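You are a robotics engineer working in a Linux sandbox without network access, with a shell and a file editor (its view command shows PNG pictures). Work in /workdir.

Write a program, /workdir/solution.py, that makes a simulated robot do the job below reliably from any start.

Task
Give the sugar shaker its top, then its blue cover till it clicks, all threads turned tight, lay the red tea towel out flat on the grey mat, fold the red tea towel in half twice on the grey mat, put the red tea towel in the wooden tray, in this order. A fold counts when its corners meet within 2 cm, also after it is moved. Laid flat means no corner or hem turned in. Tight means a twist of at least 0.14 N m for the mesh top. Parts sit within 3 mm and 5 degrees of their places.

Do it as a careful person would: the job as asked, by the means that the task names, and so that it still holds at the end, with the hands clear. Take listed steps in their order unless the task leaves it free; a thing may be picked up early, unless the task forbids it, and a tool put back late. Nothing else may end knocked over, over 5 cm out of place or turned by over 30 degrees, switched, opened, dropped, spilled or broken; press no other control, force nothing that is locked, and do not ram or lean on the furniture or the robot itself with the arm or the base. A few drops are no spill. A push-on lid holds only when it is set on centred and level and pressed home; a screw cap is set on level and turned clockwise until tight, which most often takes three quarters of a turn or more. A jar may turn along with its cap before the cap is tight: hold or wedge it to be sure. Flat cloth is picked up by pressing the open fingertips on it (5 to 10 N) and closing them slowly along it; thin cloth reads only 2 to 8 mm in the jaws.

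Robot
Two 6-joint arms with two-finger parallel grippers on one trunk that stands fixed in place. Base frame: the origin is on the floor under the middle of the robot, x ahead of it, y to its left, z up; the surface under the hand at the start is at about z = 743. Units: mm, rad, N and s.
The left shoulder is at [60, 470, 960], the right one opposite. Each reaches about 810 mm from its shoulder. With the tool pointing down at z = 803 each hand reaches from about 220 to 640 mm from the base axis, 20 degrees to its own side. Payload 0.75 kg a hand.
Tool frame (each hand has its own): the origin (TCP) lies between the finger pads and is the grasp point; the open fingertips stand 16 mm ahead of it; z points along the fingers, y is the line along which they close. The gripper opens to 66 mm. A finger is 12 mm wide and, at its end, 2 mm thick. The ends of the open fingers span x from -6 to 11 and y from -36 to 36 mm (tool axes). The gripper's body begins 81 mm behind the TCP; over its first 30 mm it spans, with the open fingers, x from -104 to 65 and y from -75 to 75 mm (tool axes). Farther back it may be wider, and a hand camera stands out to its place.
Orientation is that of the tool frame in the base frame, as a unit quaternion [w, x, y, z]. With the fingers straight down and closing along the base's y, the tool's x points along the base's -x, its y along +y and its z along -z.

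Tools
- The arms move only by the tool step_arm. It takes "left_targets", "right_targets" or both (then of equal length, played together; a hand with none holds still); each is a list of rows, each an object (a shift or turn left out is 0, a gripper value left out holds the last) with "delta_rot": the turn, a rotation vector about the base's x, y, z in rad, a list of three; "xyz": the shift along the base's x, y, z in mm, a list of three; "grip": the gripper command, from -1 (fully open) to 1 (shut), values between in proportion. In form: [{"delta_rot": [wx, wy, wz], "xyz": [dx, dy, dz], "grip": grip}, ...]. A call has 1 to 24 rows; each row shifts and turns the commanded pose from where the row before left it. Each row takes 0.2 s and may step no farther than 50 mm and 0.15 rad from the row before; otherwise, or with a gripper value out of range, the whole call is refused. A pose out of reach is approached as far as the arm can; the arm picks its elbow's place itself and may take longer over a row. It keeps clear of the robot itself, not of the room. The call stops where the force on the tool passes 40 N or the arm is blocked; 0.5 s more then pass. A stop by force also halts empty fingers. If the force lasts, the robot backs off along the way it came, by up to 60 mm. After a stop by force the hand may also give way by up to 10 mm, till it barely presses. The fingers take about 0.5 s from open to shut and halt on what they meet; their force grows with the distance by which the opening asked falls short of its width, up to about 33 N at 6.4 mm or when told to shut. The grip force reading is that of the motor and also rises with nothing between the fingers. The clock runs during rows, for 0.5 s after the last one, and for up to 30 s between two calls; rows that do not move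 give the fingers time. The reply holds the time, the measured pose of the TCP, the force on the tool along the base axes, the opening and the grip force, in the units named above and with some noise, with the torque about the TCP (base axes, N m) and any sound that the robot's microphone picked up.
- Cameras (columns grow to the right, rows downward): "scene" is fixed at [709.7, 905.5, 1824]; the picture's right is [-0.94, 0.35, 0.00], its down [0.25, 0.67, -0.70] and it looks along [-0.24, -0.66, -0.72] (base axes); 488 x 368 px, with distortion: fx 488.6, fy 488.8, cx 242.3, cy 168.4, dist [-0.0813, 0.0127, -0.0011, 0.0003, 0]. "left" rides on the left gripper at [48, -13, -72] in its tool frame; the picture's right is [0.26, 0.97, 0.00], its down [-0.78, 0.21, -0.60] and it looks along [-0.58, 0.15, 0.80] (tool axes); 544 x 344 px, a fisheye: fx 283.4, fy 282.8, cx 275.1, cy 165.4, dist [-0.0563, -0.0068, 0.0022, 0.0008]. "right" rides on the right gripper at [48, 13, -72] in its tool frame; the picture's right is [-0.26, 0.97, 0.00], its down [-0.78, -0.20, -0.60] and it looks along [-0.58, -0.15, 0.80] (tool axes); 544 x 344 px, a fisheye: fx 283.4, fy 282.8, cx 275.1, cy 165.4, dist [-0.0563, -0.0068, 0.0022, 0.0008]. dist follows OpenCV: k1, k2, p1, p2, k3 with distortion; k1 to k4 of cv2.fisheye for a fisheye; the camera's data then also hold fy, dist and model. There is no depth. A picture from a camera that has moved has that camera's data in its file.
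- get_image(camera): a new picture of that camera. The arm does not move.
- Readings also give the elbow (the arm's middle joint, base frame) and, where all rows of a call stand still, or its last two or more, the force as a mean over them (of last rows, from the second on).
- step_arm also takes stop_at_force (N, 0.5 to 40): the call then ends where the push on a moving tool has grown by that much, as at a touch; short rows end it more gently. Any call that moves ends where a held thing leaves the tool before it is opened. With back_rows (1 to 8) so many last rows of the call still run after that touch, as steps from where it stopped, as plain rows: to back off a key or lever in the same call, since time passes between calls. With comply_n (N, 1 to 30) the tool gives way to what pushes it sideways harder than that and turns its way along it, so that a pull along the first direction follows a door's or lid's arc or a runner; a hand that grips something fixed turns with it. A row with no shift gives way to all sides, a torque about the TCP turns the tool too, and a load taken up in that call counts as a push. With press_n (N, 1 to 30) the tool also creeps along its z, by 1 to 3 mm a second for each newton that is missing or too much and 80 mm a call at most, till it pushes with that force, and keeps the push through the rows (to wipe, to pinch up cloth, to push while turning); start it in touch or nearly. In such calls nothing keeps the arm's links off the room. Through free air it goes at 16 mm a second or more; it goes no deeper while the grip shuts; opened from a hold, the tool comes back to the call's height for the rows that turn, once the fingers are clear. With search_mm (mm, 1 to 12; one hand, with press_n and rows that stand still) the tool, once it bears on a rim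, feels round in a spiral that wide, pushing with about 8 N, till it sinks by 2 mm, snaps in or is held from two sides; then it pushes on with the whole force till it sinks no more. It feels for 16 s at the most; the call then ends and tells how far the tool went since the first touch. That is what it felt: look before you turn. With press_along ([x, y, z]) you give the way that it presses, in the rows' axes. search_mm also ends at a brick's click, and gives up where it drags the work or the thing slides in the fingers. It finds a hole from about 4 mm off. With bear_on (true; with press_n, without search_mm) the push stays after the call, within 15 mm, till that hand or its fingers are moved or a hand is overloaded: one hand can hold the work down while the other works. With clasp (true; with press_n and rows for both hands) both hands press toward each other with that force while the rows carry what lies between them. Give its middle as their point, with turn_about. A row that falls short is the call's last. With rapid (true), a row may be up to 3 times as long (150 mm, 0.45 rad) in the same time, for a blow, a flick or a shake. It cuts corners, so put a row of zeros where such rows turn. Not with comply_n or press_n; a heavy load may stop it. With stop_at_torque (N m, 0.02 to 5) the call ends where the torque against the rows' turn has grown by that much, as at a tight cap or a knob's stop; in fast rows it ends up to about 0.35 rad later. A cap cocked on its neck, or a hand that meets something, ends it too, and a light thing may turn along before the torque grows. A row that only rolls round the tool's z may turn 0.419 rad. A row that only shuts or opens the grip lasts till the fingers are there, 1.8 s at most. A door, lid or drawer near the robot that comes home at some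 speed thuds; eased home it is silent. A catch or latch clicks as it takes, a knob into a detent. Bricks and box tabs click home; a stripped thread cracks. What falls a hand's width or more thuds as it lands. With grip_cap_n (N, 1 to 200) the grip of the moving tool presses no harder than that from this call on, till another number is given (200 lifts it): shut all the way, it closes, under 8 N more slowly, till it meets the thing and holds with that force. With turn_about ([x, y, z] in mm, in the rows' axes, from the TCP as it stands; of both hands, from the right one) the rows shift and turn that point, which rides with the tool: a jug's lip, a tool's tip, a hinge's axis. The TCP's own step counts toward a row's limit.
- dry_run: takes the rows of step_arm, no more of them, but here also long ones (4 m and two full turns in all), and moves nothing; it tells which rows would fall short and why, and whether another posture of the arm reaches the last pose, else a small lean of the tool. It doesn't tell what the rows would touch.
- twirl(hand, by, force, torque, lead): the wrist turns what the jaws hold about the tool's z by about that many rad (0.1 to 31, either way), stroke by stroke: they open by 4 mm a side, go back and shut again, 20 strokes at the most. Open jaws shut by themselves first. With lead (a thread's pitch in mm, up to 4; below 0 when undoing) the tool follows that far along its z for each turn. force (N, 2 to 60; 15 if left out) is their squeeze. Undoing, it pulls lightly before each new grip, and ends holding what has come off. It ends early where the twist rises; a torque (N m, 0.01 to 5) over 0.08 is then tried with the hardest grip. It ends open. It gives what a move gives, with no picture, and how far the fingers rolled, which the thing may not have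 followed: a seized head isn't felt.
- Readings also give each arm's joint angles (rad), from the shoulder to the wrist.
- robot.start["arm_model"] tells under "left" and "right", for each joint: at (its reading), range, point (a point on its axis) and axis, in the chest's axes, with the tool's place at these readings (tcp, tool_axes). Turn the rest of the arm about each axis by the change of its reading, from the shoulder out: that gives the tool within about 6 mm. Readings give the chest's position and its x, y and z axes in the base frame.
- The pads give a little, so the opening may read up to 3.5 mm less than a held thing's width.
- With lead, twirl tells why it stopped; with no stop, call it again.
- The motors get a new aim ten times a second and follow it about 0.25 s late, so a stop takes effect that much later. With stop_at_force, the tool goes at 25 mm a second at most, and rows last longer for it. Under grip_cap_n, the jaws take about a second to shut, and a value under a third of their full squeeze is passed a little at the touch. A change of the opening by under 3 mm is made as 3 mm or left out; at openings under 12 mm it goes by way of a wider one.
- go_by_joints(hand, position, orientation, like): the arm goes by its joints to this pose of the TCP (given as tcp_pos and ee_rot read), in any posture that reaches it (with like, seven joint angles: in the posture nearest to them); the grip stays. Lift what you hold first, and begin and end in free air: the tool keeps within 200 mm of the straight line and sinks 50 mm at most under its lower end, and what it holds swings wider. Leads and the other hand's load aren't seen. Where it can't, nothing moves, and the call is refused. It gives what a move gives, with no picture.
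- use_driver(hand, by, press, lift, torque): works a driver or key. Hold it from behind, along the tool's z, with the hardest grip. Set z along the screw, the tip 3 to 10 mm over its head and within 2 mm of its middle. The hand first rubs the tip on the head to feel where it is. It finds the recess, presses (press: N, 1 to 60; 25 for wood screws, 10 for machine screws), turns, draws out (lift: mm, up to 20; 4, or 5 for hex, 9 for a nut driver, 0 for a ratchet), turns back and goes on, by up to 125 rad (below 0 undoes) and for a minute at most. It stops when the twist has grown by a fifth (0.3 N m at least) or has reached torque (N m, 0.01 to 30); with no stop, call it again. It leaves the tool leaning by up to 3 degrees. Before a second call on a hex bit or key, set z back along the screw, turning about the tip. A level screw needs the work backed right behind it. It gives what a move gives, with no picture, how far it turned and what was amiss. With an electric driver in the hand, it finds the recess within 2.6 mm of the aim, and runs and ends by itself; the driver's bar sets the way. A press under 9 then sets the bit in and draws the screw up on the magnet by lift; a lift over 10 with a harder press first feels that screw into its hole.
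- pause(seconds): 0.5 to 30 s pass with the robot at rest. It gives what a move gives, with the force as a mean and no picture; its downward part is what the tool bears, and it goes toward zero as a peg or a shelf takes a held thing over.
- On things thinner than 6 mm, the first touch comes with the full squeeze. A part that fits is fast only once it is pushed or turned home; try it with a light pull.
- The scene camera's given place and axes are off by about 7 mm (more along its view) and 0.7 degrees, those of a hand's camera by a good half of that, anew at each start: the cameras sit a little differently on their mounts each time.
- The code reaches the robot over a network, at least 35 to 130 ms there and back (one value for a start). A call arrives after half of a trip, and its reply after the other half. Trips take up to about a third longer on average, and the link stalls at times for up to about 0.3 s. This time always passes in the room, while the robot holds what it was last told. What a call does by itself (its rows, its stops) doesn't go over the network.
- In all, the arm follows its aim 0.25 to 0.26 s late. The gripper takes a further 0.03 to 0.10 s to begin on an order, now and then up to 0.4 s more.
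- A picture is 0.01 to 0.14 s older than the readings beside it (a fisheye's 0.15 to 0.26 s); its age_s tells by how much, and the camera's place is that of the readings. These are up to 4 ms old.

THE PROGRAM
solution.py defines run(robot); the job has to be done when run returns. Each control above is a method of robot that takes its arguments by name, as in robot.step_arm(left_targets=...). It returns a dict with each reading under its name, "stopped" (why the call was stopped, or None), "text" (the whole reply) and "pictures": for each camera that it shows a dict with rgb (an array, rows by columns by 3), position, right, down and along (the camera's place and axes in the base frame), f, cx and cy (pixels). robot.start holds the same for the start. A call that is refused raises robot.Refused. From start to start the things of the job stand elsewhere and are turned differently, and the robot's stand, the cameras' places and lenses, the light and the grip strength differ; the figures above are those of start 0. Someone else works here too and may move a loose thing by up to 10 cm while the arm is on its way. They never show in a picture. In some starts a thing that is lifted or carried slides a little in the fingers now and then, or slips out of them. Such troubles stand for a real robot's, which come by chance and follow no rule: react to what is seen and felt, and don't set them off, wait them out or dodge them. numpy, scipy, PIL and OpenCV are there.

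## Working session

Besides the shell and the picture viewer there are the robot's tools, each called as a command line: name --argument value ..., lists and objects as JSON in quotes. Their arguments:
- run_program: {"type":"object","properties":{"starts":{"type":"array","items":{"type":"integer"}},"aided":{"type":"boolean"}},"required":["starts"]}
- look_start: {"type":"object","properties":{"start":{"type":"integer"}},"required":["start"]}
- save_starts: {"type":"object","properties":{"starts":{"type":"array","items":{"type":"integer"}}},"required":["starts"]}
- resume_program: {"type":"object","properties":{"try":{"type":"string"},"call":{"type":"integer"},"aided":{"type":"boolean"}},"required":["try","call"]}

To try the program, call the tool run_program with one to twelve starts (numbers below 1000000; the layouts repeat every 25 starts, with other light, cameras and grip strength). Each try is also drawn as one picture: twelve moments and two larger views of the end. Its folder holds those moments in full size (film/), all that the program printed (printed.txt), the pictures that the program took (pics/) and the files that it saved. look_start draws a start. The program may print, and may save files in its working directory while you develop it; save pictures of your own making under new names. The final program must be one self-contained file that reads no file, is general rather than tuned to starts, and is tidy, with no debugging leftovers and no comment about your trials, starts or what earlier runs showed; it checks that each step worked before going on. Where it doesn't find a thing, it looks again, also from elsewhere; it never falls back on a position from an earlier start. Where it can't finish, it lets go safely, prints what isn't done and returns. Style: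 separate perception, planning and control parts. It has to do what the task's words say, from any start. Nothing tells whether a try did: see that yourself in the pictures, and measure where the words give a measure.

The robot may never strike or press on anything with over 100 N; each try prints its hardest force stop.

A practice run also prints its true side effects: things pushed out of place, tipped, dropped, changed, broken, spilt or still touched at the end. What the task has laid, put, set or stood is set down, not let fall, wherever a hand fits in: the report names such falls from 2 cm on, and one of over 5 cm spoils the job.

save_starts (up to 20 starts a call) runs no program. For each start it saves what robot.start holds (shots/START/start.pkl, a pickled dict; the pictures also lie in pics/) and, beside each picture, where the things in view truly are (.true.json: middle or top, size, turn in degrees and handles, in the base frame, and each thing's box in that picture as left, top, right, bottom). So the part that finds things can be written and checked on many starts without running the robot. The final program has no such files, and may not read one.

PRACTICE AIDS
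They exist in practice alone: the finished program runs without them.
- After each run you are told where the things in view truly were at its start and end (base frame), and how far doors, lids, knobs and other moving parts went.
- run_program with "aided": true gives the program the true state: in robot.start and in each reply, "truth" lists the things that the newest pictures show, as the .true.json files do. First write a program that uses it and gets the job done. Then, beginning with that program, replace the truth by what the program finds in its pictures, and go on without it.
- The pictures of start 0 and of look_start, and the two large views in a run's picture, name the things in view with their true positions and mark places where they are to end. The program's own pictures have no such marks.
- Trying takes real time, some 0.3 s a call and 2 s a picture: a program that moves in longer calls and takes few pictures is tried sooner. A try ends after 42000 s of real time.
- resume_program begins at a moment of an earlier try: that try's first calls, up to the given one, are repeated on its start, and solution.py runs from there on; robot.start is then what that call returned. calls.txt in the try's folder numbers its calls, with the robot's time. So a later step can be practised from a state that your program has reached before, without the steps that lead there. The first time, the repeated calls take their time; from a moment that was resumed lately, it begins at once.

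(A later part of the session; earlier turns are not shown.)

```bash
cd /workdir && cat src/70_spread.py src/68_cloth.py src/90_run.py
```

```text
# ======================================================================================
# Planning: spreading the towel
# ======================================================================================

HANG_POINT = np.array([390.0, 0.0, 1310.0])
HANGING_ROLL = -2.4
CATCH_Z = 860.0
FIRST_DROP = 330.0
LONGEST_DROP = 475.0
CATCH_INSET = 20.0
CORNER_OPENING = 44.0
CORNER_MARGINS = np.array([12.0, 9.0])
BEFORE_TABLE = -205.0
MAT_MARGIN = 16.0
DOG_EAR = 6.5
STRETCH_INSET = 22.0
STRETCH_FORCE = 3.0
OVERDRAW = np.array([6.0, 8.0])
OVERHANG = 42.0
FARTHEST_TOUCH = 705.0

# A hold on a corner: the angle from the tool's azimuth to the corner's bisector, how far inside the long and the short
# hem it is, and whether the cloth is pinched up into a ridge.
Hold = collections.namedtuple("Hold", "angle inset ridged")
CAUGHT = Hold(0.0, np.array([13.0, 20.0]), False)


def side_by_side(x, y, z, span, lean):
    return {hand: facing(hand, [x, y + SIDE[hand] * span / 2, z], lean) for hand in HANDS}


def hanging(hand, inward, roll, place=HANG_POINT, lean=1.4):
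    """A hand that holds the towel up, rolled as far as the wrist goes so that a corner caught from below hangs unbent."""
    roll *= 1 - 0.3 * (inward - 0.92)
    return tip_pose(place, tool_pose(np.zeros(3), -SIDE[hand] * inward, lean, -SIDE[hand] * roll))


def half_hanging(arm, roll, goal):
    """The pose half way between holding the towel from above and hanging it up, half way to the goal."""
    return hanging(arm.hand, 0.8, 0.6 * roll, (arm.tip + goal) / 2, 0.9)


def catch_lowest_corner(rig, holder, roll, drop):
    """Takes the hanging towel's lowest corner edge-on with the free hand; gives its distance from the grip."""
    catcher, grip = other(holder), HANG_POINT.copy()

    def turns(share):
        return np.radians(10 + 85 * share), np.radians(80 + 40 * share)

    def towel_frame(share):
        return frame(grip, turn(-SIDE[holder] * turns(share)[0] * UP))

    def holder_pose(share):
        return hanging(holder, turns(share)[0], roll, grip)

    def catching(share, tip, setback):
        pose = facing(catcher, carry(towel_frame(share), tip) + CATCH_INSET * UP, 1.3, turns(share)[1])
        return shifted(pose, -setback * unit(at_height(pose[:3, 2], 0)))

    def watching(share, tip, swing, distance):
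        pose = facing(catcher, np.zeros(3), 0.95, turns(share)[1] + swing)
        eye = carry(towel_frame(share), tip) + 50 * UP - distance * unit(at_height(pose[:3, 2], 0))
        return shifted(pose, eye - carry(pose, rig.calibration.seats[catcher][:3, 3]))

    def sightings(tip, stations, distance):
        """Looks from stations (share of the turn, swing round the tip); gives the tip and the sheet's heading."""
        eyes, guesses, widths = [], [], []
        for share, swing in stations:
            for further, aside in ((0.0, 0.0), (50.0, 0.0), (30.0, 40.0), (30.0, -40.0)):
                aim = at_height(np.clip(tip, -70, 70), np.clip(tip[2] - further, -LONGEST_DROP - 15, -200))
                view = watching(share, aim, swing, distance + further) @ frame([0.0, aside, 0.0])
                carry_cloth(rig, {holder: holder_pose(share), catcher: view}, [holder], rest=6)
                camera, to_towel = rig.look(catcher, hide_arms=False), inverse(towel_frame(share))
                found = lowest_tip(camera, at_height(carry(towel_frame(share), aim), grip[2]))
                if found is not None:
                    eyes.append(carry(to_towel, camera.position))
                    guesses.append(carry(to_towel, found[0]))
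                    widths.append(found[1] / length(found[0] - camera.position))
                    tip = meeting_point(eyes, guesses)
                    break
        if len(eyes) < 2 or length(tip[:2]) > 200 or not 150 < -tip[2] < LONGEST_DROP + 50:
            raise Failure("the hanging towel's lowest corner was not seen")
        return tip, sheet_heading([heading(tip - eye) for eye in eyes], np.array(widths) * length(tip - np.array(eyes)))

    rig.hold_still([catcher], [OPEN])
    tip, sheet = sightings(-drop * UP, [(share, 0.0) for share in (0.9, 0.5, 0.1)], 270.0)
    edge_on = min(np.linspace(0, 1, 21), key=lambda share: abs(np.sin(SIDE[holder] * sum(turns(share)) - sheet)))
    crosswise = np.clip(edge_on + (0.6 if edge_on < 0.5 else -0.6), 0, 1)
    grip[2] = np.clip(CATCH_Z - tip[2], grip[2] - 100, grip[2])
    for share in (edge_on, edge_on, crosswise, crosswise):
        while share > 0.5 and not rig.arms[catcher].reaches(watching(share, tip, 0.0, 230.0)):
            share -= 0.05
        swing = 0.38 if share < 0.42 and rig.arms[catcher].reaches(watching(share, tip, 0.38, 250.0)) else -0.38
        carry_cloth(rig, {holder: holder_pose(share), catcher: watching(share, tip, swing, 250.0)}, [holder], rest=4)
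        tip = sightings(tip, [(share, swing), (share, 0.0)], 230.0)[0]
        rig.move({catcher: catching(share, tip, 110.0)})
        rig.settle({catcher: [catching(share, tip, 70.0), catching(share, tip, -18.0)]}, tolerance=4.0, speed=120.0)
        rig.hold_still([catcher], [SHUT, None, None])
        if holds_cloth(rig.arms[catcher]):
            rig.arms[catcher].hold = CAUGHT
            return length(tip)
        rig.hold_still([catcher], [OPEN])
        rig.move({catcher: catching(share, tip, 110.0)})
    raise Failure("the hanging towel's lowest corner was missed")


def bring_level(rig, holder, roll, span):
    """Brings both hands, each with its corner, to the same height."""
    catcher, level = other(holder), side_by_side(HANG_POINT[0], 0.0, 1100.0, 0.75 * span, 0.3)
    carry_cloth(rig, through({holder: half_hanging(rig.arms[holder], roll, level[holder][:3, 3]),
                              catcher: blend(rig.arms[catcher].pose, level[catcher], 0.5)}, level), HANDS)


def hand_over(rig, holder, roll):
    """Leaves the towel to the other hand, which hangs it up."""
    taker, aside = other(holder), facing(holder, [HANG_POINT[0], SIDE[holder] * 300, 1080], 0.6)
    rig.hold_still([holder], [OPEN])
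    carry_cloth(rig, {holder: aside}, [taker])
    carry_cloth(rig, {taker: [half_hanging(rig.arms[taker], roll, HANG_POINT), hanging(taker, 1.5, roll)]}, [taker])


def holding_corner(arm, tip, inward):
    """The pose in which a held corner points along a level direction into the towel."""
    return arm.leaned(tip, tool_pose(np.zeros(3), heading(inward) - arm.hold.angle))


def pinch_corners(rig, end, corners):
    """Pinches corners of the far (end 1) or near (-1) long hem along that hem, while the inner fingers stay put."""
    poses, shifts = {}, {}
    for hand, corner in corners.items():
        hem, side = (level_direction(heading(corner.inward) + sign * end * SIDE[hand] * np.pi / 4) for sign in (1, -1))
        shifts[hand] = CORNER_OPENING / 2 * hem
        poses[hand] = pinch_pose(rig.arms[hand], corner.tip + (CORNER_MARGINS @ [side, hem] + shifts[hand])[:2], heading(hem))
    if not pinch(rig, poses, CORNER_OPENING, shifts=shifts):
        return False
    for hand, corner in corners.items():
        azimuth = heading(poses[hand][:3, 1]) - np.pi / 2
        rig.arms[hand].hold = Hold(heading(corner.inward) - azimuth, CORNER_MARGINS + [2.0, CORNER_OPENING], True)
    return True


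def take_corner(rig, hand, corner, ends=(1, 1, 1)):
    """Pinches a corner after a close look at it; the ends say along which of its hems each try closes."""
    for end in ends:
        corner = ClothMap(look_down(rig, {hand: corner.tip + 30 * corner.inward}, 200.0)).corner(corner.tip, corner.inward)
        if pinch_corners(rig, end, {hand: corner}):
            return
    raise Failure("the fingers closed without the towel")


def take_by_middle(rig, cloth):
    hand = nearest_hand(rig, cloth.centre)
    retire(rig, [other(hand)])
    if not pinch(rig, {hand: pinch_inside(cloth, rig.arms[hand], 44.0)}, 44.0):
        raise Failure("the fingers closed without the towel")
    return hand, FIRST_DROP


def take_by_corner(rig, cloth):
    hand, corner = min(itertools.product(HANDS, cloth.corners().values()),
                       key=lambda pair: 2 * pair[1].bluntness + ((rig.arms[pair[0]].distance(pair[1].tip) - 420) / 50) ** 2)
    retire(rig, [other(hand)])
    take_corner(rig, hand, corner, (1, -1, 1))
    return hand, LONGEST_DROP


def lift_towel(rig, cloth):
    """Picks the towel up, a heap by its middle and else by a corner, and hangs it up; gives the hand and the drop."""
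    hand = nearest_hand(rig, cloth.centre)
    retire(rig, [other(hand)])
    cloth = ClothMap(cloth.cameras + look_twice(rig, hand, cloth.centre, 320.0), MAT_Z + 10)
    if cloth.share < 0.04:
        raise Failure("the towel is not where it was seen")
    first, second = (take_by_middle, take_by_corner) if cloth.share < 0.48 else (take_by_corner, take_by_middle)
    try:
        hand, drop = first(rig, cloth)
    except Failure:
        hand, drop = second(rig, cloth)
    arm = rig.arms[hand]
    carry_cloth(rig, {hand: [lifted(rig, [hand], 130.0)[hand],
                             facing(hand, at_height((arm.tip + HANG_POINT) / 2, 1150.0), 1.0, 1.2),
                             hanging(hand, 1.5, 0.0)]}, [hand])
    return hand, drop


def lay_diagonal(rig, span):
    """Draws the towel by its taut diagonal onto the mat, so that both free corners show; the hands keep hold."""
    x, y = rig.calibration.mat[0] - MAT_SIZE[0] / 2 + MAT_MARGIN, max(rig.calibration.mat[1], 0.0)

    def station(x, height):
        return {hand: holding_corner(arm, [x, y + SIDE[hand] * (span - 4) / 2, MAT_Z + height], [0, -SIDE[hand]])
                for hand, arm in rig.arms.items()}

    carry_cloth(rig, through(station(450.0, 320.0), station(600.0, 275.0)), HANDS, rest=2)
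    carry_cloth(rig, through(station(570.0, 235.0), station(x + 60, 40.0), station(x, 14.0)), HANDS, speed=140.0, rest=2)


def flaps(camera, grips):
    """Of a towel doubled between two grips: the free end of each hand's long hem, and how surely its flap is on top."""
    long, short = TOWEL_SIZE[::-1] ** 2 / length(TOWEL_SIZE)
    ends, scores = {}, dict.fromkeys(HANDS, 0.0)
    for hand in HANDS:
        along = unit(grips[other(hand)] - grips[hand])
        across = SIDE[hand] * np.array([-along[1], along[0]])
        held = grips[hand] - CATCH_INSET * along
        try:
            ends[hand] = ClothMap([camera]).corner(held + long * along + 0.92 * np.sqrt(long * short) * across,
                                                   -across - 0.2 * along, 90.0)
        except Failure:
            continue
        hem = ends[hand].tip - held
        scores[hand] = stripes_along(camera, held + 0.28 * hem, held + 0.68 * hem, -SIDE[hand] * unit([-hem[1], hem[0]]))
    return ends, scores


def take_upper_flap(rig, favoured):
    """Moves one hand from the laid diagonal to the free corner on top; gives the other hand and whether it worked."""
    grips = {hand: arm.tip[:2] for hand, arm in rig.arms.items()}
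    scores = flaps(rig.look("scene"), grips)[1]
    keeper = max(HANDS, key=lambda hand: scores[hand] + 0.1 * (hand == favoured))
    free = other(keeper)
    let_go(rig, [free], 44.0)
    ends, scores = flaps(look_down(rig, {free: (grips[free] + grips[keeper]) / 2 + [110.0, 0.0]}, 300.0)[0], grips)
    if keeper not in ends or scores[keeper] < max(scores[free], 0.2):
        return keeper, False
    take_corner(rig, free, ends[keeper])
    return keeper, True


def take_long_hem(rig, holder, drop):
    """Changes hands at the hanging towel's lowest corner till a diagonal is held, and from it gets a long hem."""
    roll, favoured = 0.0, None
    for count in range(7):
        span = catch_lowest_corner(rig, holder, roll, drop)
        bring_level(rig, holder, roll, span)
        holder = other(holder)
        if count and span > TOWEL_SIZE[1] + 30:
            lay_diagonal(rig, min(span, LONGEST_DROP) - CATCH_INSET)
            holder, taken = take_upper_flap(rig, favoured)
            if taken:
                return
            favoured = other(holder)
            carry_cloth(rig, lifted(rig, [holder], 200.0), [holder])
        roll, drop = HANGING_ROLL, LONGEST_DROP
        hand_over(rig, other(holder), roll)
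    raise Failure("no long hem of the towel was caught")


def towel_place(rig):
    """The frame of the spread towel's middle: on the mat, as near to the robot's middle as its margin lets it."""
    slack, mat = (MAT_SIZE - TOWEL_SIZE) / 2 - MAT_MARGIN, mat_frame(rig.calibration.mat)
    return mat @ frame([-slack[0], np.clip(-mat[1, 3], -slack[1], slack[1]), 0.0])


def lay_by_hem(rig, end):
    """Hangs the towel up by the held hem and draws it out flat: by the far hem over the table's edge, or by the near one."""
    place, finish = towel_place(rig), end * TOWEL_SIZE[0] / 2

    def station(x, height):
        return {hand: holding_corner(arm, carry(place, [x - end * arm.hold.inset[0],
                                                        SIDE[hand] * (TOWEL_SIZE[1] / 2 - arm.hold.inset[1]), height]),
                                     [-end, -SIDE[hand]])
                for hand, arm in rig.arms.items()}

    carry_cloth(rig, through(lifted(rig, HANDS, 70.0), station(-20.0, 230.0), station(-20.0, 310.0)), HANDS)
    if end > 0:
        route = [(BEFORE_TABLE + 12, 300.0), (BEFORE_TABLE + 12, 70.0), (BEFORE_TABLE + 120, 50.0)]
    else:
        route = [(min(220.0, 650.0 - place[0, 3]), 285.0), (125.0, 245.0), (40.0, 185.0)]
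    carry_cloth(rig, through(*[station(*point) for point in route + [(finish - 30 * end, 35.0), (finish, 12.0)]]), HANDS,
                speed=140.0)
    rig.settle(station(finish, 12.0), tolerance=3.0, speed=60.0)
    rig.move(station(finish, 4.0), speed=60.0)
    rig.hold_still(HANDS, [grip_for(12.0)])
    slide_fingers(rig, {hand: arm.hold.ridged * SIDE[hand] * CORNER_OPENING / 2 * place[:3, 1] for hand, arm in rig.arms.items()},
                  12.0, CORNER_OPENING + 4, 2.0, 8)
    rig.move(lifted(rig, HANDS, 80.0), speed=120.0)


def find_towel(rig):
    """A rough map of the towel: by the scene camera, or else by the hands' cameras."""
    retire(rig, HANDS)
    for y in (None, 420.0, 200.0):
        cameras = ([rig.look("scene")] if y is None else
                   look_down(rig, {hand: np.array([470.0, SIDE[hand] * y]) for hand in HANDS}, 380.0))
        try:
            cloth = ClothMap(cameras, MAT_Z + 15)
        except Failure:
            continue
        if cloth.share > 0.07:
            return cloth
    raise Failure("the red towel was not found")


def survey(rig, place, *stations):
    """Maps the towel from above; each station gives a point of the place's frame for each hand that looks."""
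    rise(rig, list(stations[0]), 860.0)
    return ClothMap([camera for station in stations for camera in
                     look_down(rig, {hand: carry(place, [*point, 0.0]) for hand, point in station.items()}, 230.0)])


def bluntest(corners):
    return max(corner.bluntness for corner in corners.values())


def lies_flat(rig, cloth, corners):
    """Whether the towel fills its whole rectangle, and that on the mat."""
    place, miss = fit_rectangle(corners, TOWEL_SIZE)
    tips = carry(inverse(mat_frame(rig.calibration.mat)), [at_height(corner.tip, MAT_Z) for corner in corners.values()])
    return (miss < 7.5 and bluntest(corners) < DOG_EAR and cloth.dent(place, TOWEL_SIZE) < 10
            and np.all(np.abs(tips[:, :2]) < MAT_SIZE / 2 + 12))


def hem_flaws(corners):
    """For both long hems: how much is missing of their length and of their corners."""
    return {end: abs(size - TOWEL_SIZE[1]) + 2 * max(corners[end, hand].bluntness for hand in HANDS)
            for end, size in zip((1, -1), side_lengths(corners)[1])}


def draw_over_edges(rig, corners):
    """Slides the towel past each edge of the mat and back, so that the edge catches and opens what is tucked under."""
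    place, mat = fit_rectangle(corners, TOWEL_SIZE)[0], mat_frame(rig.calibration.mat)
    points = {hand: carry(place, [0.0, 0.3 * SIDE[hand] * TOWEL_SIZE[1], 3.0]) for hand in HANDS}
    tips, trips = np.array([at_height(corner.tip, MAT_Z) for corner in corners.values()]), []
    for axis, sign in itertools.product((0, 1), (1, -1)):
        way = sign * mat[:3, axis]
        hindmost = max(np.sort(tips @ way)[2] - OVERHANG, *(point @ way + 8 for point in points.values()))
        steps = [step for step in np.arange(0.0, mat[:3, 3] @ way + MAT_SIZE[axis] / 2 - hindmost, 2.0)
                 if all(arm.distance(points[hand] + step * way) < FARTHEST_TOUCH for hand, arm in rig.arms.items())]
        trips.append(max(steps, default=0.0) * way)
    poses = {hand: upright(arm, points[hand]) for hand, arm in rig.arms.items()}
    for trip in trips + [np.zeros(3)]:
        poses = {hand: arm.leaned(points[hand] + trip, poses[hand]) for hand, arm in rig.arms.items()}
    touch_down(rig, poses, 0.0, STRETCH_FORCE)
    for trip, sign in itertools.product(trips, (1, -1)):
        slide_fingers(rig, dict.fromkeys(HANDS, sign * trip), 0.0, 0.0, STRETCH_FORCE, 12)
    rig.move(lifted(rig, HANDS, 80.0), speed=120.0)


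def stretch_diagonal(rig, corners):
    """Draws the ends of the slacker diagonal apart under the fingertips."""
    end = min((1, -1), key=lambda end: length(corners[end, "left"].tip - corners[-end, "right"].tip))
    place, poses, shifts = blend(fit_rectangle(corners, TOWEL_SIZE)[0], towel_place(rig), 0.25), {}, {}
    for hand, arm in rig.arms.items():
        corner, signs = corners[end * SIDE[hand], hand], np.array([end, 1.0]) * SIDE[hand]
        point = at_height(corner.tip + STRETCH_INSET * corner.inward, MAT_Z + 3)
        poses[hand] = arm.leaned(point, upright(arm, point))
        shifts[hand] = carry(place, [*signs * (TOWEL_SIZE / 2 + OVERDRAW), 0.0]) - at_height(corner.tip, MAT_Z)
    touch_down(rig, poses, 0.0, STRETCH_FORCE)
    slide_fingers(rig, shifts, 0.0, 0.0, STRETCH_FORCE)
    rig.move(lifted(rig, HANDS, 80.0), speed=120.0)


def smooth_towel(rig):
    """Opens and stretches the towel, or lays it anew by its better hem, till it is flat; gives its map."""
    end, lays, remedies = 1, 0, []
    while True:
        cloth = survey(rig, towel_place(rig), *({hand: (x, SIDE[hand] * y) for hand in HANDS} for x, y in ((115, 185), (-125, 165))))
        if cloth.share < 0.75:
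            raise Failure("the towel did not open")
        corners = cloth.corners()
        if lies_flat(rig, cloth, corners):
            return cloth
        shortfall = np.max(TOWEL_SIZE - np.min(side_lengths(corners), axis=1))
        turned_in = bluntest(corners) >= DOG_EAR or shortfall > (11 if remedies else 22)
        if len(remedies) < 5 and fit_rectangle(corners, TOWEL_SIZE)[1] < 52:
            remedies.append(draw_over_edges if turned_in and draw_over_edges not in remedies[-1:] else stretch_diagonal)
            remedies[-1](rig, corners)
            continue
        flaws = hem_flaws(corners)
        end = end if flaws[end] + 8 < flaws[-end] else -end
        if lays == 3 or flaws[end] > 45:
            raise Failure("the towel did not come to lie flat")
        lays, remedies = lays + 1, []
        if pinch_corners(rig, end, {hand: corners[end, hand] for hand in HANDS}):
            lay_by_hem(rig, end)


def spread_towel(rig):
    """Lays the towel out flat on the mat; gives its map."""
    take_long_hem(rig, *lift_towel(rig, find_towel(rig)))
    lay_by_hem(rig, 1)
    return smooth_towel(rig)


def put_towel_down(rig):
    """Lays the towel on the mat if a hand holds it up, lets go and takes the hands away."""
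    idle, arm = sorted(rig.arms.values(), key=lambda arm: (holds_cloth(arm), arm.opening < THICKEST_GRIP, arm.tip[2]))
    hand, place = arm.hand, towel_place(rig)
    rig.hold_still([idle.hand], [OPEN])
    retire(rig, [idle.hand])
    if arm.opening < THICKEST_GRIP and arm.tip[2] > MAT_Z + 30:
        rise(rig, [hand], 1100.0)
        rig.roll(hand, -arm.joints[5])
        route = [at_height(place[:3, 3] * [0.9, 0, 0], 1100.0), carry(place, [0.0, SIDE[hand] * 160, 15.0])]
        rig.move({hand: [arm.leaned(point, upright(arm, point)) for point in route]}, speed=170.0)
    rig.hold_still([hand], [OPEN])
    retire(rig, HANDS)

# ======================================================================================
# Planning: handling cloth
# ======================================================================================

PINCH_FORCE = 7.0
FIRM_GRIP = 14.0
THINNEST_GRIP, THICKEST_GRIP = 0.05, 25.0
DOWN = [0.0, 0.0, -1.0]


def holds_cloth(arm):
    return THINNEST_GRIP < arm.opening < THICKEST_GRIP


def through(*stations):
    return {hand: [station[hand] for station in stations] for hand in stations[0]}


def pinch_pose(arm, point, closing):
    """Both fingertips on the table round a point, closing along a heading; None if out of reach."""
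    azimuth = min(closing + np.pi / 2, closing - np.pi / 2, key=lambda angle: abs(wrap(angle - arm.bearing(point))))
    for lean in np.arange(0.0, 0.85, 0.05):
        pose = tip_pose(at_height(point, MAT_Z + 2), tool_pose(np.zeros(3), azimuth, lean))
        if arm.reaches(pose) and arm.reaches(shifted(pose, 50 * UP)):
            return pose
    return None


def pinch_inside(cloth, arm, opening):
    """The pinch nearest to the middle of the towel that has both fingertips well on the cloth."""
    closing = arm.bearing(cloth.centre) + np.pi / 2
    offsets = np.mgrid[-90:91:3.0, -90:91:3.0].reshape(2, -1).T
    pads = np.array(list(itertools.product((-opening / 2, 0, opening / 2), (-4, 4))))
    depth = cloth.depth(cloth.centre + offsets[:, None] + pads @ turn(closing * UP)[:2, :2].T).min(1)
    return pinch_pose(arm, cloth.centre + offsets[np.argmin(length(offsets) + 5 * np.clip(12 - depth, 0, None))], closing)


def press_through(rig, rows, force):
    """Plays rows while pressing down, and goes on where cloth that shifts between the closing fingers ends a call."""
    while all(rows.values()):
        stop = re.search(r"row (\d+).*left the tool", rig.send(rows, press_n=force, press_along=DOWN)["stopped"] or "")
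        if stop is None:
            break
        rows = {hand: part[max(int(stop[1]), 1):] for hand, part in rows.items()}


def slide_fingers(rig, shifts, start, end, force, count=10):
    """Changes the opening slowly while the fingertips press down and each hand makes its shift."""
    openings = np.linspace(start, end, count + 1)[1:]
    press_through(rig, {hand: [{"xyz": (shift / count + 0.001 * UP).tolist(), "grip": grip_for(opening)} for opening in openings]
                        + [{"xyz": [0.0, 0.0, 0.0]}] * 2 for hand, shift in shifts.items()}, force)


def touch_down(rig, poses, opening, force):
    """Sets the fingertips on the cloth and presses."""
    rig.move({hand: shifted(pose, 50 * UP) for hand, pose in poses.items()}, grip=grip_for(opening))
    rig.settle({hand: shifted(pose, 15 * UP) for hand, pose in poses.items()}, tolerance=2.5, speed=120.0)
    rig.move(poses, speed=60.0)
    rig.hold_still(list(poses), [None] * 3, press_n=force, press_along=DOWN)


def pinch(rig, poses, opening, force=PINCH_FORCE, shifts=None):
    """Presses the open fingertips on the cloth and closes them slowly along it; lets go again unless all hands hold it."""
    hands = list(poses)
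    if any(pose is None for pose in poses.values()):
        return False
    touch_down(rig, poses, opening, force)
    slide_fingers(rig, shifts or dict.fromkeys(hands, np.zeros(3)), opening, 0.0, force)
    for arm in [rig.arms[hand] for hand in hands] * 2:
        if arm.squeeze < FIRM_GRIP:
            rig.hold_still([arm.hand], [grip_for(arm.opening + 4), SHUT, None])
    held = all(holds_cloth(rig.arms[hand]) for hand in hands)
    if not held:
        let_go(rig, hands, opening)
    return held


def carry_cloth(rig, goals, holding, speed=170.0, **options):
    """A move that fails if one of the holding hands loses the towel."""
    stopped = rig.move(goals, speed=speed, **options)["stopped"]
    if not all(holds_cloth(rig.arms[hand]) for hand in holding):
        raise Failure("the towel slipped out of the fingers")
    if stopped:
        rig.move({hand: goal[-1] if isinstance(goal, list) else goal for hand, goal in goals.items()}, speed=speed)


def lifted(rig, hands, height):
    return {hand: rig.arms[hand].leaned(rig.arms[hand].tip + height * UP, rig.arms[hand].pose) for hand in hands}


def let_go(rig, hands, opening):
    rig.hold_still(hands, [grip_for(opening)])
    rig.move(lifted(rig, hands, 80.0), speed=120.0)


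# ======================================================================================
# The job
# ======================================================================================

def run(robot):
    rig = Rig(robot)
    steps = [("get ready", lambda: persist(rig, lambda count: calibrate(rig), 2)),
             ("give the sugar shaker its top and its cover", lambda: assemble_shaker(rig)),
             ("lay out and fold the red tea towel and put it in the tray",
              lambda: persist(rig, lambda count: fold_and_store(rig), 12, put_towel_down))]
    try:
        while steps:
            steps[0][1]()
            del steps[0]
        retire(rig, HANDS)
    except Failure as failure:
        print("Stopped:", failure)
    for name, _ in steps:
        print("Not done:", name)
```

```bash
cd /workdir && cat dev/build.sh dev/harness.py dev/hooks.py dev/hooks2.py dev/x9.py dev/full.py dev/st.sh
```

```text
#!/bin/bash
cd /workdir
if [ -z "$1" ]; then cat src/*.py > solution.py; else cat src/[0-8]*.py dev/harness.py $(for n in "$@"; do echo dev/$n.py; done) > solution.py; fi
python3 dev/names.py && date

# ---------------------------------------------------------------- development harness
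import pickle, time, traceback, os, sys
np.set_printoptions(precision=1, suppress=True, linewidth=200)
LOOKS = []
LOGF = open('log.txt', 'w')
STATE = {'truth': None, 'calls': 0, 't': 0.0}
def print(*a): note('>> PRINT', *a)
def note(*a):
    LOGF.write(' '.join(map(str, (f"[{STATE['calls']} {STATE['t']:.0f}s]", *a))) + '\n'); LOGF.flush()
def thing(name):
    return [t for t in STATE['truth'] if t['name'] == name][0]
def brief():
    out = []
    for t in STATE['truth'] or []:
        if t['name'] == 'red tea towel':
            out.append(f"towel own {np.array(t['own_corners']).astype(int).tolist()} top {t['top_z']} open {t['lies_open']}")
        elif t['name'] in ('shaker can', 'mesh top', 'blue cover'):
            out.append(f"{t['name'].split()[1]} {np.array(t['centre']).astype(int).tolist()} y{t['yaw']:.0f} t{t['tilt']}")
    return ' | '.join(out)
class Spy:
    def __init__(self, robot):
        self._r = robot; self.start = robot.start; self.Refused = robot.Refused
        STATE['truth'] = robot.start.get('truth')
    def __getattr__(self, name):
        f = getattr(self._r, name)
        def call(**kw):
            t0 = time.time()
            r = f(**kw)
            STATE['calls'] += 1; STATE['t'] = r.get('time_s', STATE['t'])
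            if r.get('truth'):
                old = {t['name']: t for t in STATE['truth'] or []}; old.update({t['name']: t for t in r['truth']}); STATE['truth'] = list(old.values())
            if name != 'get_image':
                extra = [l for l in r['text'].split('\n') if not l.startswith(('time_s', 'left_', 'right_', 'chest', 'left joints', 'right joints'))]
                opts = {k: v for k, v in kw.items() if not k.endswith('targets')}
                hands = [h for h in HANDS if h + '_targets' in kw or kw.get('hand') == h or name == 'pause']
                note('   .', name, opts or '', [len(kw[k]) for k in kw if k.endswith('targets')], f'{time.time()-t0:.1f}s', *[f"{h[0]} p{r[h+'_tcp_pos']} F{r[h+'_wrist_force']} M{r[h+'_moment']} w{r[h+'_grip_width']} g{r[h+'_grasp_force']}" for h in hands if h+'_tcp_pos' in r], *extra, r['stopped'] and 'STOP:' + r['stopped'] or '')
            return r
        return call
def caller():
    f = sys._getframe(2)
    while f.f_code.co_name.startswith('<') or f.f_code.co_name in ('look_down', 'look_twice', 'g'): f = f.f_back
    return f.f_code.co_name
_look = Rig.look
def _logged_look(self, name, **kw):
    c = _look(self, name, **kw)
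    d = copy.copy(c).__dict__.copy(); d['rgb'] = cv2.imencode('.jpg', c.rgb.astype(np.uint8)[..., ::-1], [1, 96, cv2.IMWRITE_JPEG_SAMPLING_FACTOR, cv2.IMWRITE_JPEG_SAMPLING_FACTOR_444])[1]; d['clear'] = cv2.imencode('.png', (c.clear > 0.5).astype(np.uint8))[1]
    LOOKS.append(dict(name=name, cam=d, truth=STATE['truth'], call=STATE['calls'], tag=STATE.get('tag') or caller(), mat=self.calibration.mat.copy(),
                      poses={h: a.pose for h, a in self.arms.items()}, opening={h: a.opening for h, a in self.arms.items()}))
    note('look', len(LOOKS) - 1, name, LOOKS[-1]['tag'], brief())
    return c
Rig.look = _logged_look
def snap(rig, tag, *names):
    STATE['tag'] = tag
    out = [rig.look(n) for n in names]
    STATE['tag'] = ''
    return out
def save_cal(rig):
    c = rig.calibration
    pickle.dump(dict(start={k: v for k, v in rig.robot.start.items() if k != 'pictures'} | {'pictures': {k: dict(v) for k, v in rig.robot.start['pictures'].items()}},
                     offsets=c.offsets, mounts=c.mounts, mat=c.mat), open('cal.pkl', 'wb'))
    note('cal', c.mat, c.offsets['left'] * 1000, c.offsets['right'] * 1000, c.mounts['left'][:3], c.mounts['right'][:3])
def resumed(robot, folder):
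    d = pickle.load(open(f'/workdir/runs/{folder}/cal.pkl', 'rb'))
    robot.start = d['start']; rig = Rig(robot); c = rig.calibration
    c.offsets, c.mounts, c.mat = d['offsets'], d['mounts'], d['mat']
    r = rig.pause()
    for a in rig.arms.values():
        a.force = np.array(r[a.hand + '_wrist_force'])
        _, axes, points = a.chain.links(a.joints)
        a.lead = np.clip(-np.array([0.008, 0.0125, 0.009, 0, 0.02, 0]) * np.r_[np.cross(axes[:3], points[4] - points[:3]) @ a.force / 1000, axes[3:] @ a.moment], -0.025, 0.025)
    save_cal(rig)
    return rig
def run(robot):
    try:
        experiment(Spy(robot))
    except BaseException as e:
        note(traceback.format_exc()); sys.stdout.write('EXC ' + repr(e)[:200] + '\n')
    finally:
        pickle.dump(LOOKS, open('looks.pkl', 'wb'))
def variant():
    import re
    return int(re.search(r'start(\d+)', os.getcwd()).group(1))
RIG = []
def to_cal(points):
    m = thing('grey mat'); true = frame(m['top'], turn(np.radians(m['yaw'] + 90) * UP))
    return carry(mat_frame(RIG[-1].calibration.mat) @ inverse(true), points)
_init = Rig.__init__
def _kept(self, robot): _init(self, robot); RIG.append(self)
Rig.__init__ = _kept
def corners():
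    return to_cal(np.array(thing('red tea towel')['own_corners'], float))
def cs(): return corners().astype(int).tolist()
def hook(name, after=None):
    f = globals()[name]
    def g(*a, **k):
        try:
            r = f(*a, **k)
        except Failure as e:
            note('>> <', name, 'FAILED', e); raise
        note('>> <', name, after(r, *a) if after else '')
        return r
    globals()[name] = g
def grips(rig, look=True):
    if look and STATE['truth']: snap(rig, 'truth', 'scene')
    out = []
    for h, a in rig.arms.items():
        if a.opening < 30:
            d = length(corners() - a.tip) if STATE['truth'] else np.zeros(1)
            out.append(f"{h[0]}:w{a.opening} tip{a.tip.astype(int)} c{d.argmin()}@{d.min():.0f}")
    return ' '.join(out)
def run_number():
    import re
    return int(re.search(r'/(\d+)_[^/]*$', os.getcwd()).group(1))
def tell(rig, tag, *cams):
    snap(rig, tag, *(cams or ('scene',)))
    t = thing('red tea towel')
    note('>>', tag, cs(), 'top', t['top_z'], 'open', t['lies_open'], grips(rig, False))
def named_corners():
    c = corners(); m = c.mean(0)
    return {(f, h): int(np.argmax((c - m)[:, 0] * (1 if f == 'far' else -1) + (c - m)[:, 1] * SIDE[h])) for f in ('far', 'near') for h in HANDS}
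V = open('/workdir/dev/variant').read().split()
def spread4():
    c = corners(); return max(length(a - b) for a in c for b in c).round(1)
def pairs():
    c = corners(); return (c[0] - c[1]).round().tolist(), (c[3] - c[2]).round().tolist()
def sides():
    c = corners(); return length(c - np.roll(c, -1, 0)).round().astype(int).tolist()
def finger_pose(point, axes, opening):
    s = -np.sign(axes[2, 1]) or 1.0
    return frame(np.asarray(point, float) - axes[:3, :3] @ (TIP + [0, s * opening / 2, 0]), axes[:3, :3])
hook("pinch", lambda r, rig, poses, *a: f"{r} aim {[carry(p, TIP).astype(int) for p in poses.values() if p is not None]} lean {[round(float(np.arccos(-p[2,2])),2) for p in poses.values() if p is not None]} {grips(rig)}")
hook('catch_lowest_corner', lambda r, rig, *a: f"span {r:.0f} {grips(rig)}")
hook('stretch_diagonal'); hook('draw_over_edges')
hook('lay_by_hem', lambda r, rig, end: end)
def ctext(c): return [(k.tip.round().astype(int).tolist(), round(float(k.bluntness))) for k in c.values()]
def truth_line():
    if not STATE['truth']: return ''
    t = thing('red tea towel'); return f"TRUE {cs()} {sides()} top {t['top_z']} open {t['lies_open']} spread {spread4()}"
_corners = ClothMap.corners
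def _logged_corners(self):
    c = _corners(self)
    place, miss = fit_rectangle(c, TOWEL_SIZE)
    extra = f"miss {miss:.0f} dent {self.dent(place, TOWEL_SIZE):.0f}" if self.share > 0.7 else ''
    note('>> SURVEY', extra, [round(float(k.bluntness)) for k in c.values()], [x.round().tolist() for x in side_lengths(c)], truth_line()); return c
ClothMap.corners = _logged_corners
hook('flaps', lambda r, cam, *a: f"{ {h: round(float(v), 2) for h, v in r[1].items()} }")
hook('smooth_towel', lambda r, *a: 'FLAT' if r else 'gave up')
hook('fold_lengthwise', lambda r, rig, *a: (STATE['truth'] and snap(rig, 'strip', 'scene'), 'STRIP ' + truth_line())[1])
hook('pin_end', lambda r, rig, *a: (STATE['truth'] and snap(rig, 'pin', 'left'), str(rig.arms['left'].tip.round()) + truth_line())[1])
hook('shovel_corner', lambda r, rig, *a: (STATE['truth'] and snap(rig, 'shovel', 'right'), f"w{rig.arms['right'].opening} " + truth_line())[1])
hook('find_tray', lambda r, rig, *a: f"{r[:2, 3]} {np.degrees(heading(r[:3, 0])):.0f}" + (f" true {to_cal(np.array(thing('wooden tray')['centre'], float))[:2]} {thing('wooden tray')['yaw'] + 90:.0f}" if STATE['truth'] else ''))
hook('check_tray', lambda *a: 'DONE')
hook('put_towel_down')
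_note = Rig.note
def _limited(self, reply):
    if STATE['t'] > LIMIT: raise KeyboardInterrupt('time')
    return _note(self, reply)
Rig.note = _limited
hook('stacked_tips', lambda r, *a: f"GAP {length(r[:, None] - r).max():.0f} true {spread4() if STATE['truth'] else ''}")
LIMIT = 800
def experiment(robot):
    rig = Rig(robot); calibrate(rig); save_cal(rig)
    persist(rig, lambda count: fold_and_store(rig), 12, put_towel_down)
    retire(rig, HANDS)
LIMIT = 1500
_calibrate = calibrate
def calibrate(rig): _calibrate(rig); save_cal(rig)
for _n in ('move_part', 'screw_on_top', 'click_on_cover', 'assemble_shaker'): hook(_n)
hook('screwing_stroke', lambda r, rig, hand, seat: f"{r[1]} j5 {rig.arms[hand].joints[5]:.2f} M {rig.arms[hand].moment[2]}")
exec(open('/workdir/src/90_run.py').read().replace('def run(', 'def experiment('))
#!/bin/bash
cd /workdir/dev
python3 laystat.py $1; python3 foldstat.py $1; timeout 500 python3 tuckstat.py $1 2>&1 | cut -c1-700; grep -h PRINT ../runs/$1*/log.txt | sed 's/.*PRINT//' | sort | uniq -c
```

```bash
cd /workdir && cat src/00_head.py src/50_control.py | head -420
```

```text
"""Assemble the sugar shaker, then spread, fold and put away the red tea towel."""
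import collections
import contextlib
import copy
import itertools
import re

import cv2
import numpy as np
from scipy.optimize import least_squares
from scipy.spatial.transform import Rotation

HANDS = ("left", "right")
SIDE = {"left": 1.0, "right": -1.0}
LEFT, UP = np.eye(3)[1:]

# Sizes of the things and heights of the surfaces, in mm.
TABLE_Z = 740.0
MAT_Z = 743.0
MAT_SIZE = np.array([350.0, 480.0])
TABLE_AREA = (220.0, 860.0, -720.0, 700.0)
TOWEL_SIZE = np.array([280.0, 410.0])
PLAID_PERIOD = 39.0
TRAY_SIZE = np.array([280.0, 220.0])
TRAY_FLOOR_Z = 745.0
TRAY_RIM_Z = 765.0

# The hand, in the tool's frame: the point between the fingertips, one finger from its inner face outward,
# and balls (centre and radius) that enclose the whole.
TIP = np.array([3.0, 0.0, 15.0])
FINGER_HULL = np.array([[-3, -1, 15], [10, -1, 15], [10, 3, 15], [-3, 3, 15], [-10, -1, -60], [22, -1, -55],
                        [24, 14, -25], [28, 26, -45], [30, 29, -70], [-10, -1, -80]], float)
HAND_BALLS = np.array([[0, 25, -5, 28], [0, -25, -5, 28], [0, 35, -45, 38], [0, -35, -45, 38], [0, 45, -95, 48],
                       [0, -45, -95, 48], [-75, 0, -105, 52], [50, 0, -85, 42], [0, 0, -150, 60]], float)


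class Failure(Exception):
    """A step could not be finished."""


# ======================================================================================
# Geometry
# ======================================================================================

def turn(vector):
    return cv2.Rodrigues(np.asarray(vector, float))[0]


def turn_vector(matrix):
    return Rotation.from_matrix(matrix).as_rotvec()


def unit(vector):
    vector = np.asarray(vector, float)
    return vector / np.maximum(np.linalg.norm(vector, axis=-1, keepdims=True), 1e-9)


def length(vector):
    return np.linalg.norm(vector, axis=-1)


def heading(vector):
    return float(np.arctan2(vector[1], vector[0]))


def level_direction(angle):
    return np.array([np.cos(angle), np.sin(angle), 0.0])


def wrap(angle):
    return (angle + np.pi) % (2 * np.pi) - np.pi


def at_height(point, z):
    return np.array([point[0], point[1], z], float)


def frame(position, axes=np.eye(3)):
    pose = np.eye(4)
    pose[:3, :3] = axes
    pose[:3, 3] = position
    return pose


def inverse(pose):
    return frame(-pose[:3, :3].T @ pose[:3, 3], pose[:3, :3].T)


def carry(pose, points):
    return np.asarray(points, float) @ pose[:3, :3].T + pose[:3, 3]


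def shifted(pose, shift):
    return frame(pose[:3, 3] + shift, pose[:3, :3])


def blend(start, end, share):
    axes = turn(share * turn_vector(end[:3, :3] @ start[:3, :3].T)) @ start[:3, :3]
    return frame(start[:3, 3] + share * (end[:3, 3] - start[:3, 3]), axes)


def pose_gap(start, end):
    """Distance and angle between two poses."""
    return length(end[:3, 3] - start[:3, 3]), length(turn_vector(end[:3, :3] @ start[:3, :3].T))


def tool_pose(position, azimuth, lean=0.0, roll=0.0):
    """The fingers point down, lean toward the azimuth and close across it."""
    axes = turn(azimuth * UP) @ turn([0, -lean, 0]) @ np.diag([-1.0, 1.0, -1.0]) @ turn(roll * UP)
    return frame(position, axes)


def tip_pose(tip, axes):
    """The pose with these axes that puts the fingertips at a point."""
    return frame(np.asarray(tip, float) - axes[:3, :3] @ TIP, axes[:3, :3])


def other(hand):
    return HANDS[1 - HANDS.index(hand)]


class Chain:
    """Kinematics of one arm."""

    JOINTS = [0, 1, 3, 4, 5, 6]
    STRAIGHTEST_ELBOW = 0.45

    def __init__(self, model, chest):
        self.home = np.array(model["at"])[self.JOINTS]
        self.points = np.array(model["point"])[self.JOINTS] + chest
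        self.axes = unit(np.array(model["axis"])[self.JOINTS])
        self.limits = np.array(model["range"])[self.JOINTS].T
        self.limits[0, 2] = self.STRAIGHTEST_ELBOW
        tool_axes = Rotation.from_matrix(np.array(model["tool_axes"]).T).as_matrix()
        self.tool = frame(np.array(model["tcp"]) + chest, tool_axes)
        self.shoulder = self.points[1]

    def links(self, joints):
        """The tool's pose and, for each joint, its axis and a point on it."""
        pose, axes, points = np.eye(4), [], []
        for axis, point, angle in zip(self.axes, self.points, joints - self.home):
            axes.append(pose[:3, :3] @ axis)
            points.append(carry(pose, point))
            rotation = turn(axis * angle)
            pose = pose @ frame(point - rotation @ point, rotation)
        return pose @ self.tool, np.array(axes), np.array(points)

    def pose(self, joints):
        return self.links(joints)[0]

    def solve(self, goal, joints):
        """Joint angles near the given ones that reach the goal, and the miss in mm."""
        for _ in range(40):
            pose, axes, points = self.links(joints)
            error = np.r_[goal[:3, 3] - pose[:3, 3], 200 * turn_vector(goal[:3, :3] @ pose[:3, :3].T)]
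            if length(error) < 0.05:
                break
            jacobian = np.hstack([np.cross(axes, pose[:3, 3] - points), 200 * axes])
            step = np.linalg.solve(jacobian @ jacobian.T + 25 * np.eye(6), jacobian @ error)
            joints = np.clip(joints + step * min(1.0, 0.4 / np.abs(step).max()), *self.limits)
        return joints, length(error)


# ======================================================================================
# Control
# ======================================================================================

OPEN, SHUT = -1.0, 1.0
FULL_OPENING = 66.0
ROW_TIME = 0.2
PRESS_LEAD = 10.0


def grip_for(opening):
    return float(np.clip(1 - 2 * opening / FULL_OPENING, OPEN, SHUT))


def read_pose(reply, hand):
    w, x, y, z = reply[hand + "_ee_rot"]
    return frame(reply[hand + "_tcp_pos"], Rotation.from_quat([x, y, z, w]).as_matrix())


class Arm:
    """One arm: its true pose, and commands that make up for its joints' friction and sag."""

    def __init__(self, hand, calibration):
        self.hand, self.calibration, self.chain = hand, calibration, calibration.chains[hand]
        self.lead = np.zeros(6)
        self.joints = None
        self.hold = None

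    def read(self, reply):
        self.joints = np.array(reply[self.hand + "_joint angles"])[Chain.JOINTS]
        self.reading = read_pose(reply, self.hand)
        self.opening = reply[self.hand + "_grip_width"]
        self.squeeze = reply[self.hand + "_grasp_force"]
        self.moment = np.array(reply[self.hand + "_moment"])

    @property
    def pose(self):
        return self.calibration.correction(self.hand, self.joints) @ self.reading

    @property
    def position(self):
        return self.pose[:3, 3]

    @property
    def tip(self):
        return carry(self.pose, TIP)

    def balls(self):
        """Centres and radii of balls that together enclose the arm."""
        joints = self.chain.links(self.joints + self.calibration.offsets[self.hand])[2]
        links = np.vstack([np.linspace(joints[1], joints[2], 7), np.linspace(joints[2], joints[4], 7)])
        return (np.vstack([links, carry(self.pose, HAND_BALLS[:, :3])]),
                np.r_[np.full(7, 65.0), np.full(7, 50.0), HAND_BALLS[:, 3]])

    def bearing(self, point):
        """The direction from this arm's shoulder to a point."""
        return heading(np.asarray(point)[:2] - self.chain.shoulder[:2])

    def distance(self, point):
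        return length(np.asarray(point)[:2] - self.chain.shoulder[:2])

    def joints_for(self, goal):
        """Joint angles for a pose in the usual posture, and the miss in mm."""
        waist = self.chain.home[0] + self.chain.axes[0, 2] * wrap(self.bearing(goal[:3, 3])
                                                                  - self.bearing(self.chain.points[4]))
        return self.chain.solve(goal, np.array([waist, 0.4, 1.5, 0.0, 1.1, 0.0]))

    def reaches(self, goal):
        joints, miss = self.joints_for(goal)
        return miss < 0.5 and joints[1] < 1.14 and joints[2] > 0.6 and abs(joints[5]) < 2.9

    def leaned(self, tip, axes):
        """The pose with the fingertips at a point, leaned outward from these axes as far as the reach asks."""
        hinge = np.cross(level_direction(self.bearing(tip)), UP)
        for lean in np.arange(0.0, 1.7, 0.05):
            pose = tip_pose(tip, turn(hinge * lean) @ axes[:3, :3])
            if self.reaches(pose):
                return pose
        raise Failure(f"a place is out of the {self.hand} arm's reach")

    def friction_and_sag(self, joints):
        radius = self.distance(self.chain.links(joints)[2][4])
        return (np.array([0.0025, 0.008 + 2.3e-5 * radius, 0.007, 0.0015, 0.003, 0.002]),
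                np.array([0.0, 0.004 - 3.7e-5 * radius, -0.005, 0.0, 0.0, 0.0]))

    def rebase(self, push):
        """Notes that the robot has set its commanded pose this far beyond the measured one."""
        command = self.chain.solve(shifted(self.chain.pose(self.joints), push), self.joints)[0]
        self.lead = command - self.joints - self.friction_and_sag(self.joints)[1]

    def rows(self, poses):
        """The shifts and turns, one for each pose, that take the tool through these true poses."""
        offsets = self.calibration.offsets[self.hand]
        joints, lead = self.joints, self.lead
        aim = self.chain.pose(joints + lead + self.friction_and_sag(joints)[1])
        steps = []
        for pose in poses:
            wanted = self.chain.solve(pose, joints + offsets)[0] - offsets
            friction, sag = self.friction_and_sag(wanted)
            lead = np.clip(lead + (wanted - joints) * np.maximum(friction / 0.002, 1.0), -friction, friction)
            command = self.chain.pose(wanted + lead + sag)
            steps.append(np.r_[command[:3, 3] - aim[:3, 3], turn_vector(command[:3, :3] @ aim[:3, :3].T)])
            joints, aim = wanted, command
        self.plan = (self.joints, joints, lead)
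        return np.array(steps)

    def review(self):
        """Updates the joints' lead after the planned rows have run."""
        before, wanted, lead = self.plan
        friction = self.friction_and_sag(wanted)[0]
        moved = self.joints - before
        sliding = (np.abs(moved) > 0.004) & (moved * lead > 0)
        self.lead = np.where(sliding, np.sign(lead) * friction,
                             np.clip(lead + wanted - self.joints, -friction, friction))


class Rig:
    """Both arms and the cameras, in true base coordinates."""

    def __init__(self, robot):
        self.robot, start = robot, robot.start
        chest = np.array(start["chest position"])
        chains = {hand: Chain(start["arm_model"][hand], chest) for hand in HANDS}
        seats = {hand: inverse(read_pose(start, hand)) @ Camera(start["pictures"][hand]).pose for hand in HANDS}
        self.calibration = Calibration(chains, seats)
        self.arms = {hand: Arm(hand, self.calibration) for hand in HANDS}
        self.steady = True
        self.clicked = False
        self.note(start)

    def call(self, control, **arguments):
        try:
            return getattr(self.robot, control)(**arguments)
        except self.robot.Refused as refusal:
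            raise Failure(f"the robot refused a call: {refusal}") from refusal

    def note(self, reply):
        self.clicked |= any(line.startswith("heard") and ("snap" in line or "click" in line)
                            for line in reply.get("text", "").splitlines())
        for arm in self.arms.values():
            arm.read(reply)
        return reply

    def pause(self, seconds=0.5):
        self.steady = True
        return self.note(self.call("pause", seconds=seconds))

    def shot(self, name):
        """An uncorrected picture with the joint angles that go with it."""
        if not self.steady:
            self.pause()
        camera = Camera(self.call("get_image", camera=name)["pictures"][name])
        if name == "scene":
            return name, camera, None
        camera.mask_fingers(camera.pose @ inverse(self.calibration.seat(name)), self.arms[name].opening)
        return name, camera, self.arms[name].joints

    def look(self, name, hide_arms=True):
        camera = self.calibration.corrected(*self.shot(name))
        for hand in HANDS:
            if hide_arms and hand != name:
                camera.mask_balls(*self.arms[hand].balls())
        return camera

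    def send(self, rows, **options):
        """Plays rows (lists of dicts by hand) in as many calls as needed; ends at a stop."""
        count = len(next(iter(rows.values())))
        self.steady = False
        for first in range(0, count, 24):
            targets = {hand + "_targets": part[first:first + 24] for hand, part in rows.items()}
            reply = self.note(self.call("step_arm", **targets, **options))
            if reply["stopped"]:
                break
        for arm in (self.arms[hand] for hand in rows):
            if reply["stopped"]:
                arm.rebase(np.zeros(3))
            elif "press_n" in options:
                arm.rebase(PRESS_LEAD * unit(options.get("press_along", arm.reading[:3, 2])))
        return reply

    def move(self, goals, speed=200.0, grip=None, rest=0, **options):
        """Moves hands in straight lines to a pose each, or through equally long lists of poses."""
        routes = {hand: [self.arms[hand].pose] + (goal if isinstance(goal, list) else [goal])
                  for hand, goal in goals.items()}
        poses = {hand: [] for hand in routes}
        for leg in range(1, len(next(iter(routes.values())))):
            gaps = np.array([pose_gap(route[leg - 1], route[leg]) for route in routes.values()]).max(0)
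            count = max(1, int(np.ceil(max(gaps[0] / (speed * ROW_TIME), gaps[1] / min(0.13, speed / 600)) - 0.1)))
            for hand, route in routes.items():
                poses[hand] += [blend(route[leg - 1], route[leg], (k + 1) / count) for k in range(count)]
        steps = {hand: self.arms[hand].rows(part) for hand, part in poses.items()}
        sizes = np.max([np.maximum(length(part[:, :3]) / 49.0, length(part[:, 3:]) / 0.147)
                        for part in steps.values()], axis=0)
        rows = {hand: [] for hand in steps}
        for hand, part in steps.items():
            for step, pieces in zip(part, np.maximum(np.ceil(sizes), 1).astype(int)):
                rows[hand] += [{"xyz": (step[:3] / pieces).tolist(), "delta_rot": (step[3:] / pieces).tolist()}] * pieces
            rows[hand] += [{"xyz": [0.0, 0.0, 0.0]}] * rest
            if grip is not None:
                rows[hand] = [dict(row, grip=grip) for row in rows[hand]]
        reply = self.send(rows, **options)
        for hand in routes:
            if not reply["stopped"] and "press_n" not in options:
                self.arms[hand].review()
        self.steady = rest >= 2 and not reply["stopped"]
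        return reply

    def settle(self, goals, tolerance=1.5, speed=200.0, grip=None):
        """Moves hands to poses and corrects what is left of the way; gives the largest miss in mm."""
        for attempt in range(4):
            self.move(goals, speed=speed if attempt == 0 else 50.0, grip=grip, rest=2)
            gaps = {hand: pose_gap(self.arms[hand].pose, goal[-1] if isinstance(goal, list) else goal)
                    for hand, goal in goals.items()}
            misses = {hand: max(gap[0], 100 * gap[1]) for hand, gap in gaps.items()}
            goals = {hand: goal[-1] if isinstance(goal, list) else goal
                     for hand, goal in goals.items() if misses[hand] > tolerance}
            if not goals:
                break
        return max(misses.values())

    def roll(self, hand, angle, step=0.4, **options):
        """Turns a tool about its own axis; positive is clockwise as the hand sees it."""
        count = max(1, int(np.ceil(abs(angle) / step)))
        row = {"delta_rot": (self.arms[hand].reading[:3, 2] * angle / count).tolist()}
        return self.send({hand: [row] * count}, **options)

    def untangle(self, hand, pose):
        """Takes an arm in free air to a pose by its joints, which restores the usual posture."""
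        arm = self.arms[hand]
        x, y, z, w = Rotation.from_matrix(pose[:3, :3]).as_quat()
        like = np.insert(arm.joints_for(pose)[0], 2, 0.0)
        self.note(self.call("go_by_joints", hand=hand, position=pose[:3, 3].tolist(), orientation=[w, x, y, z],
                            like=like.tolist()))
        self.steady = False
        arm.rebase(np.zeros(3))

    def hold_still(self, hands, grips, **options):
        """Rows without a shift, one for each grip value (None keeps the grip)."""
        rows = [{"xyz": [0.0, 0.0, 0.0]} if grip is None else {"grip": grip} for grip in grips]
        return self.send({hand: rows for hand in hands}, **options)
```

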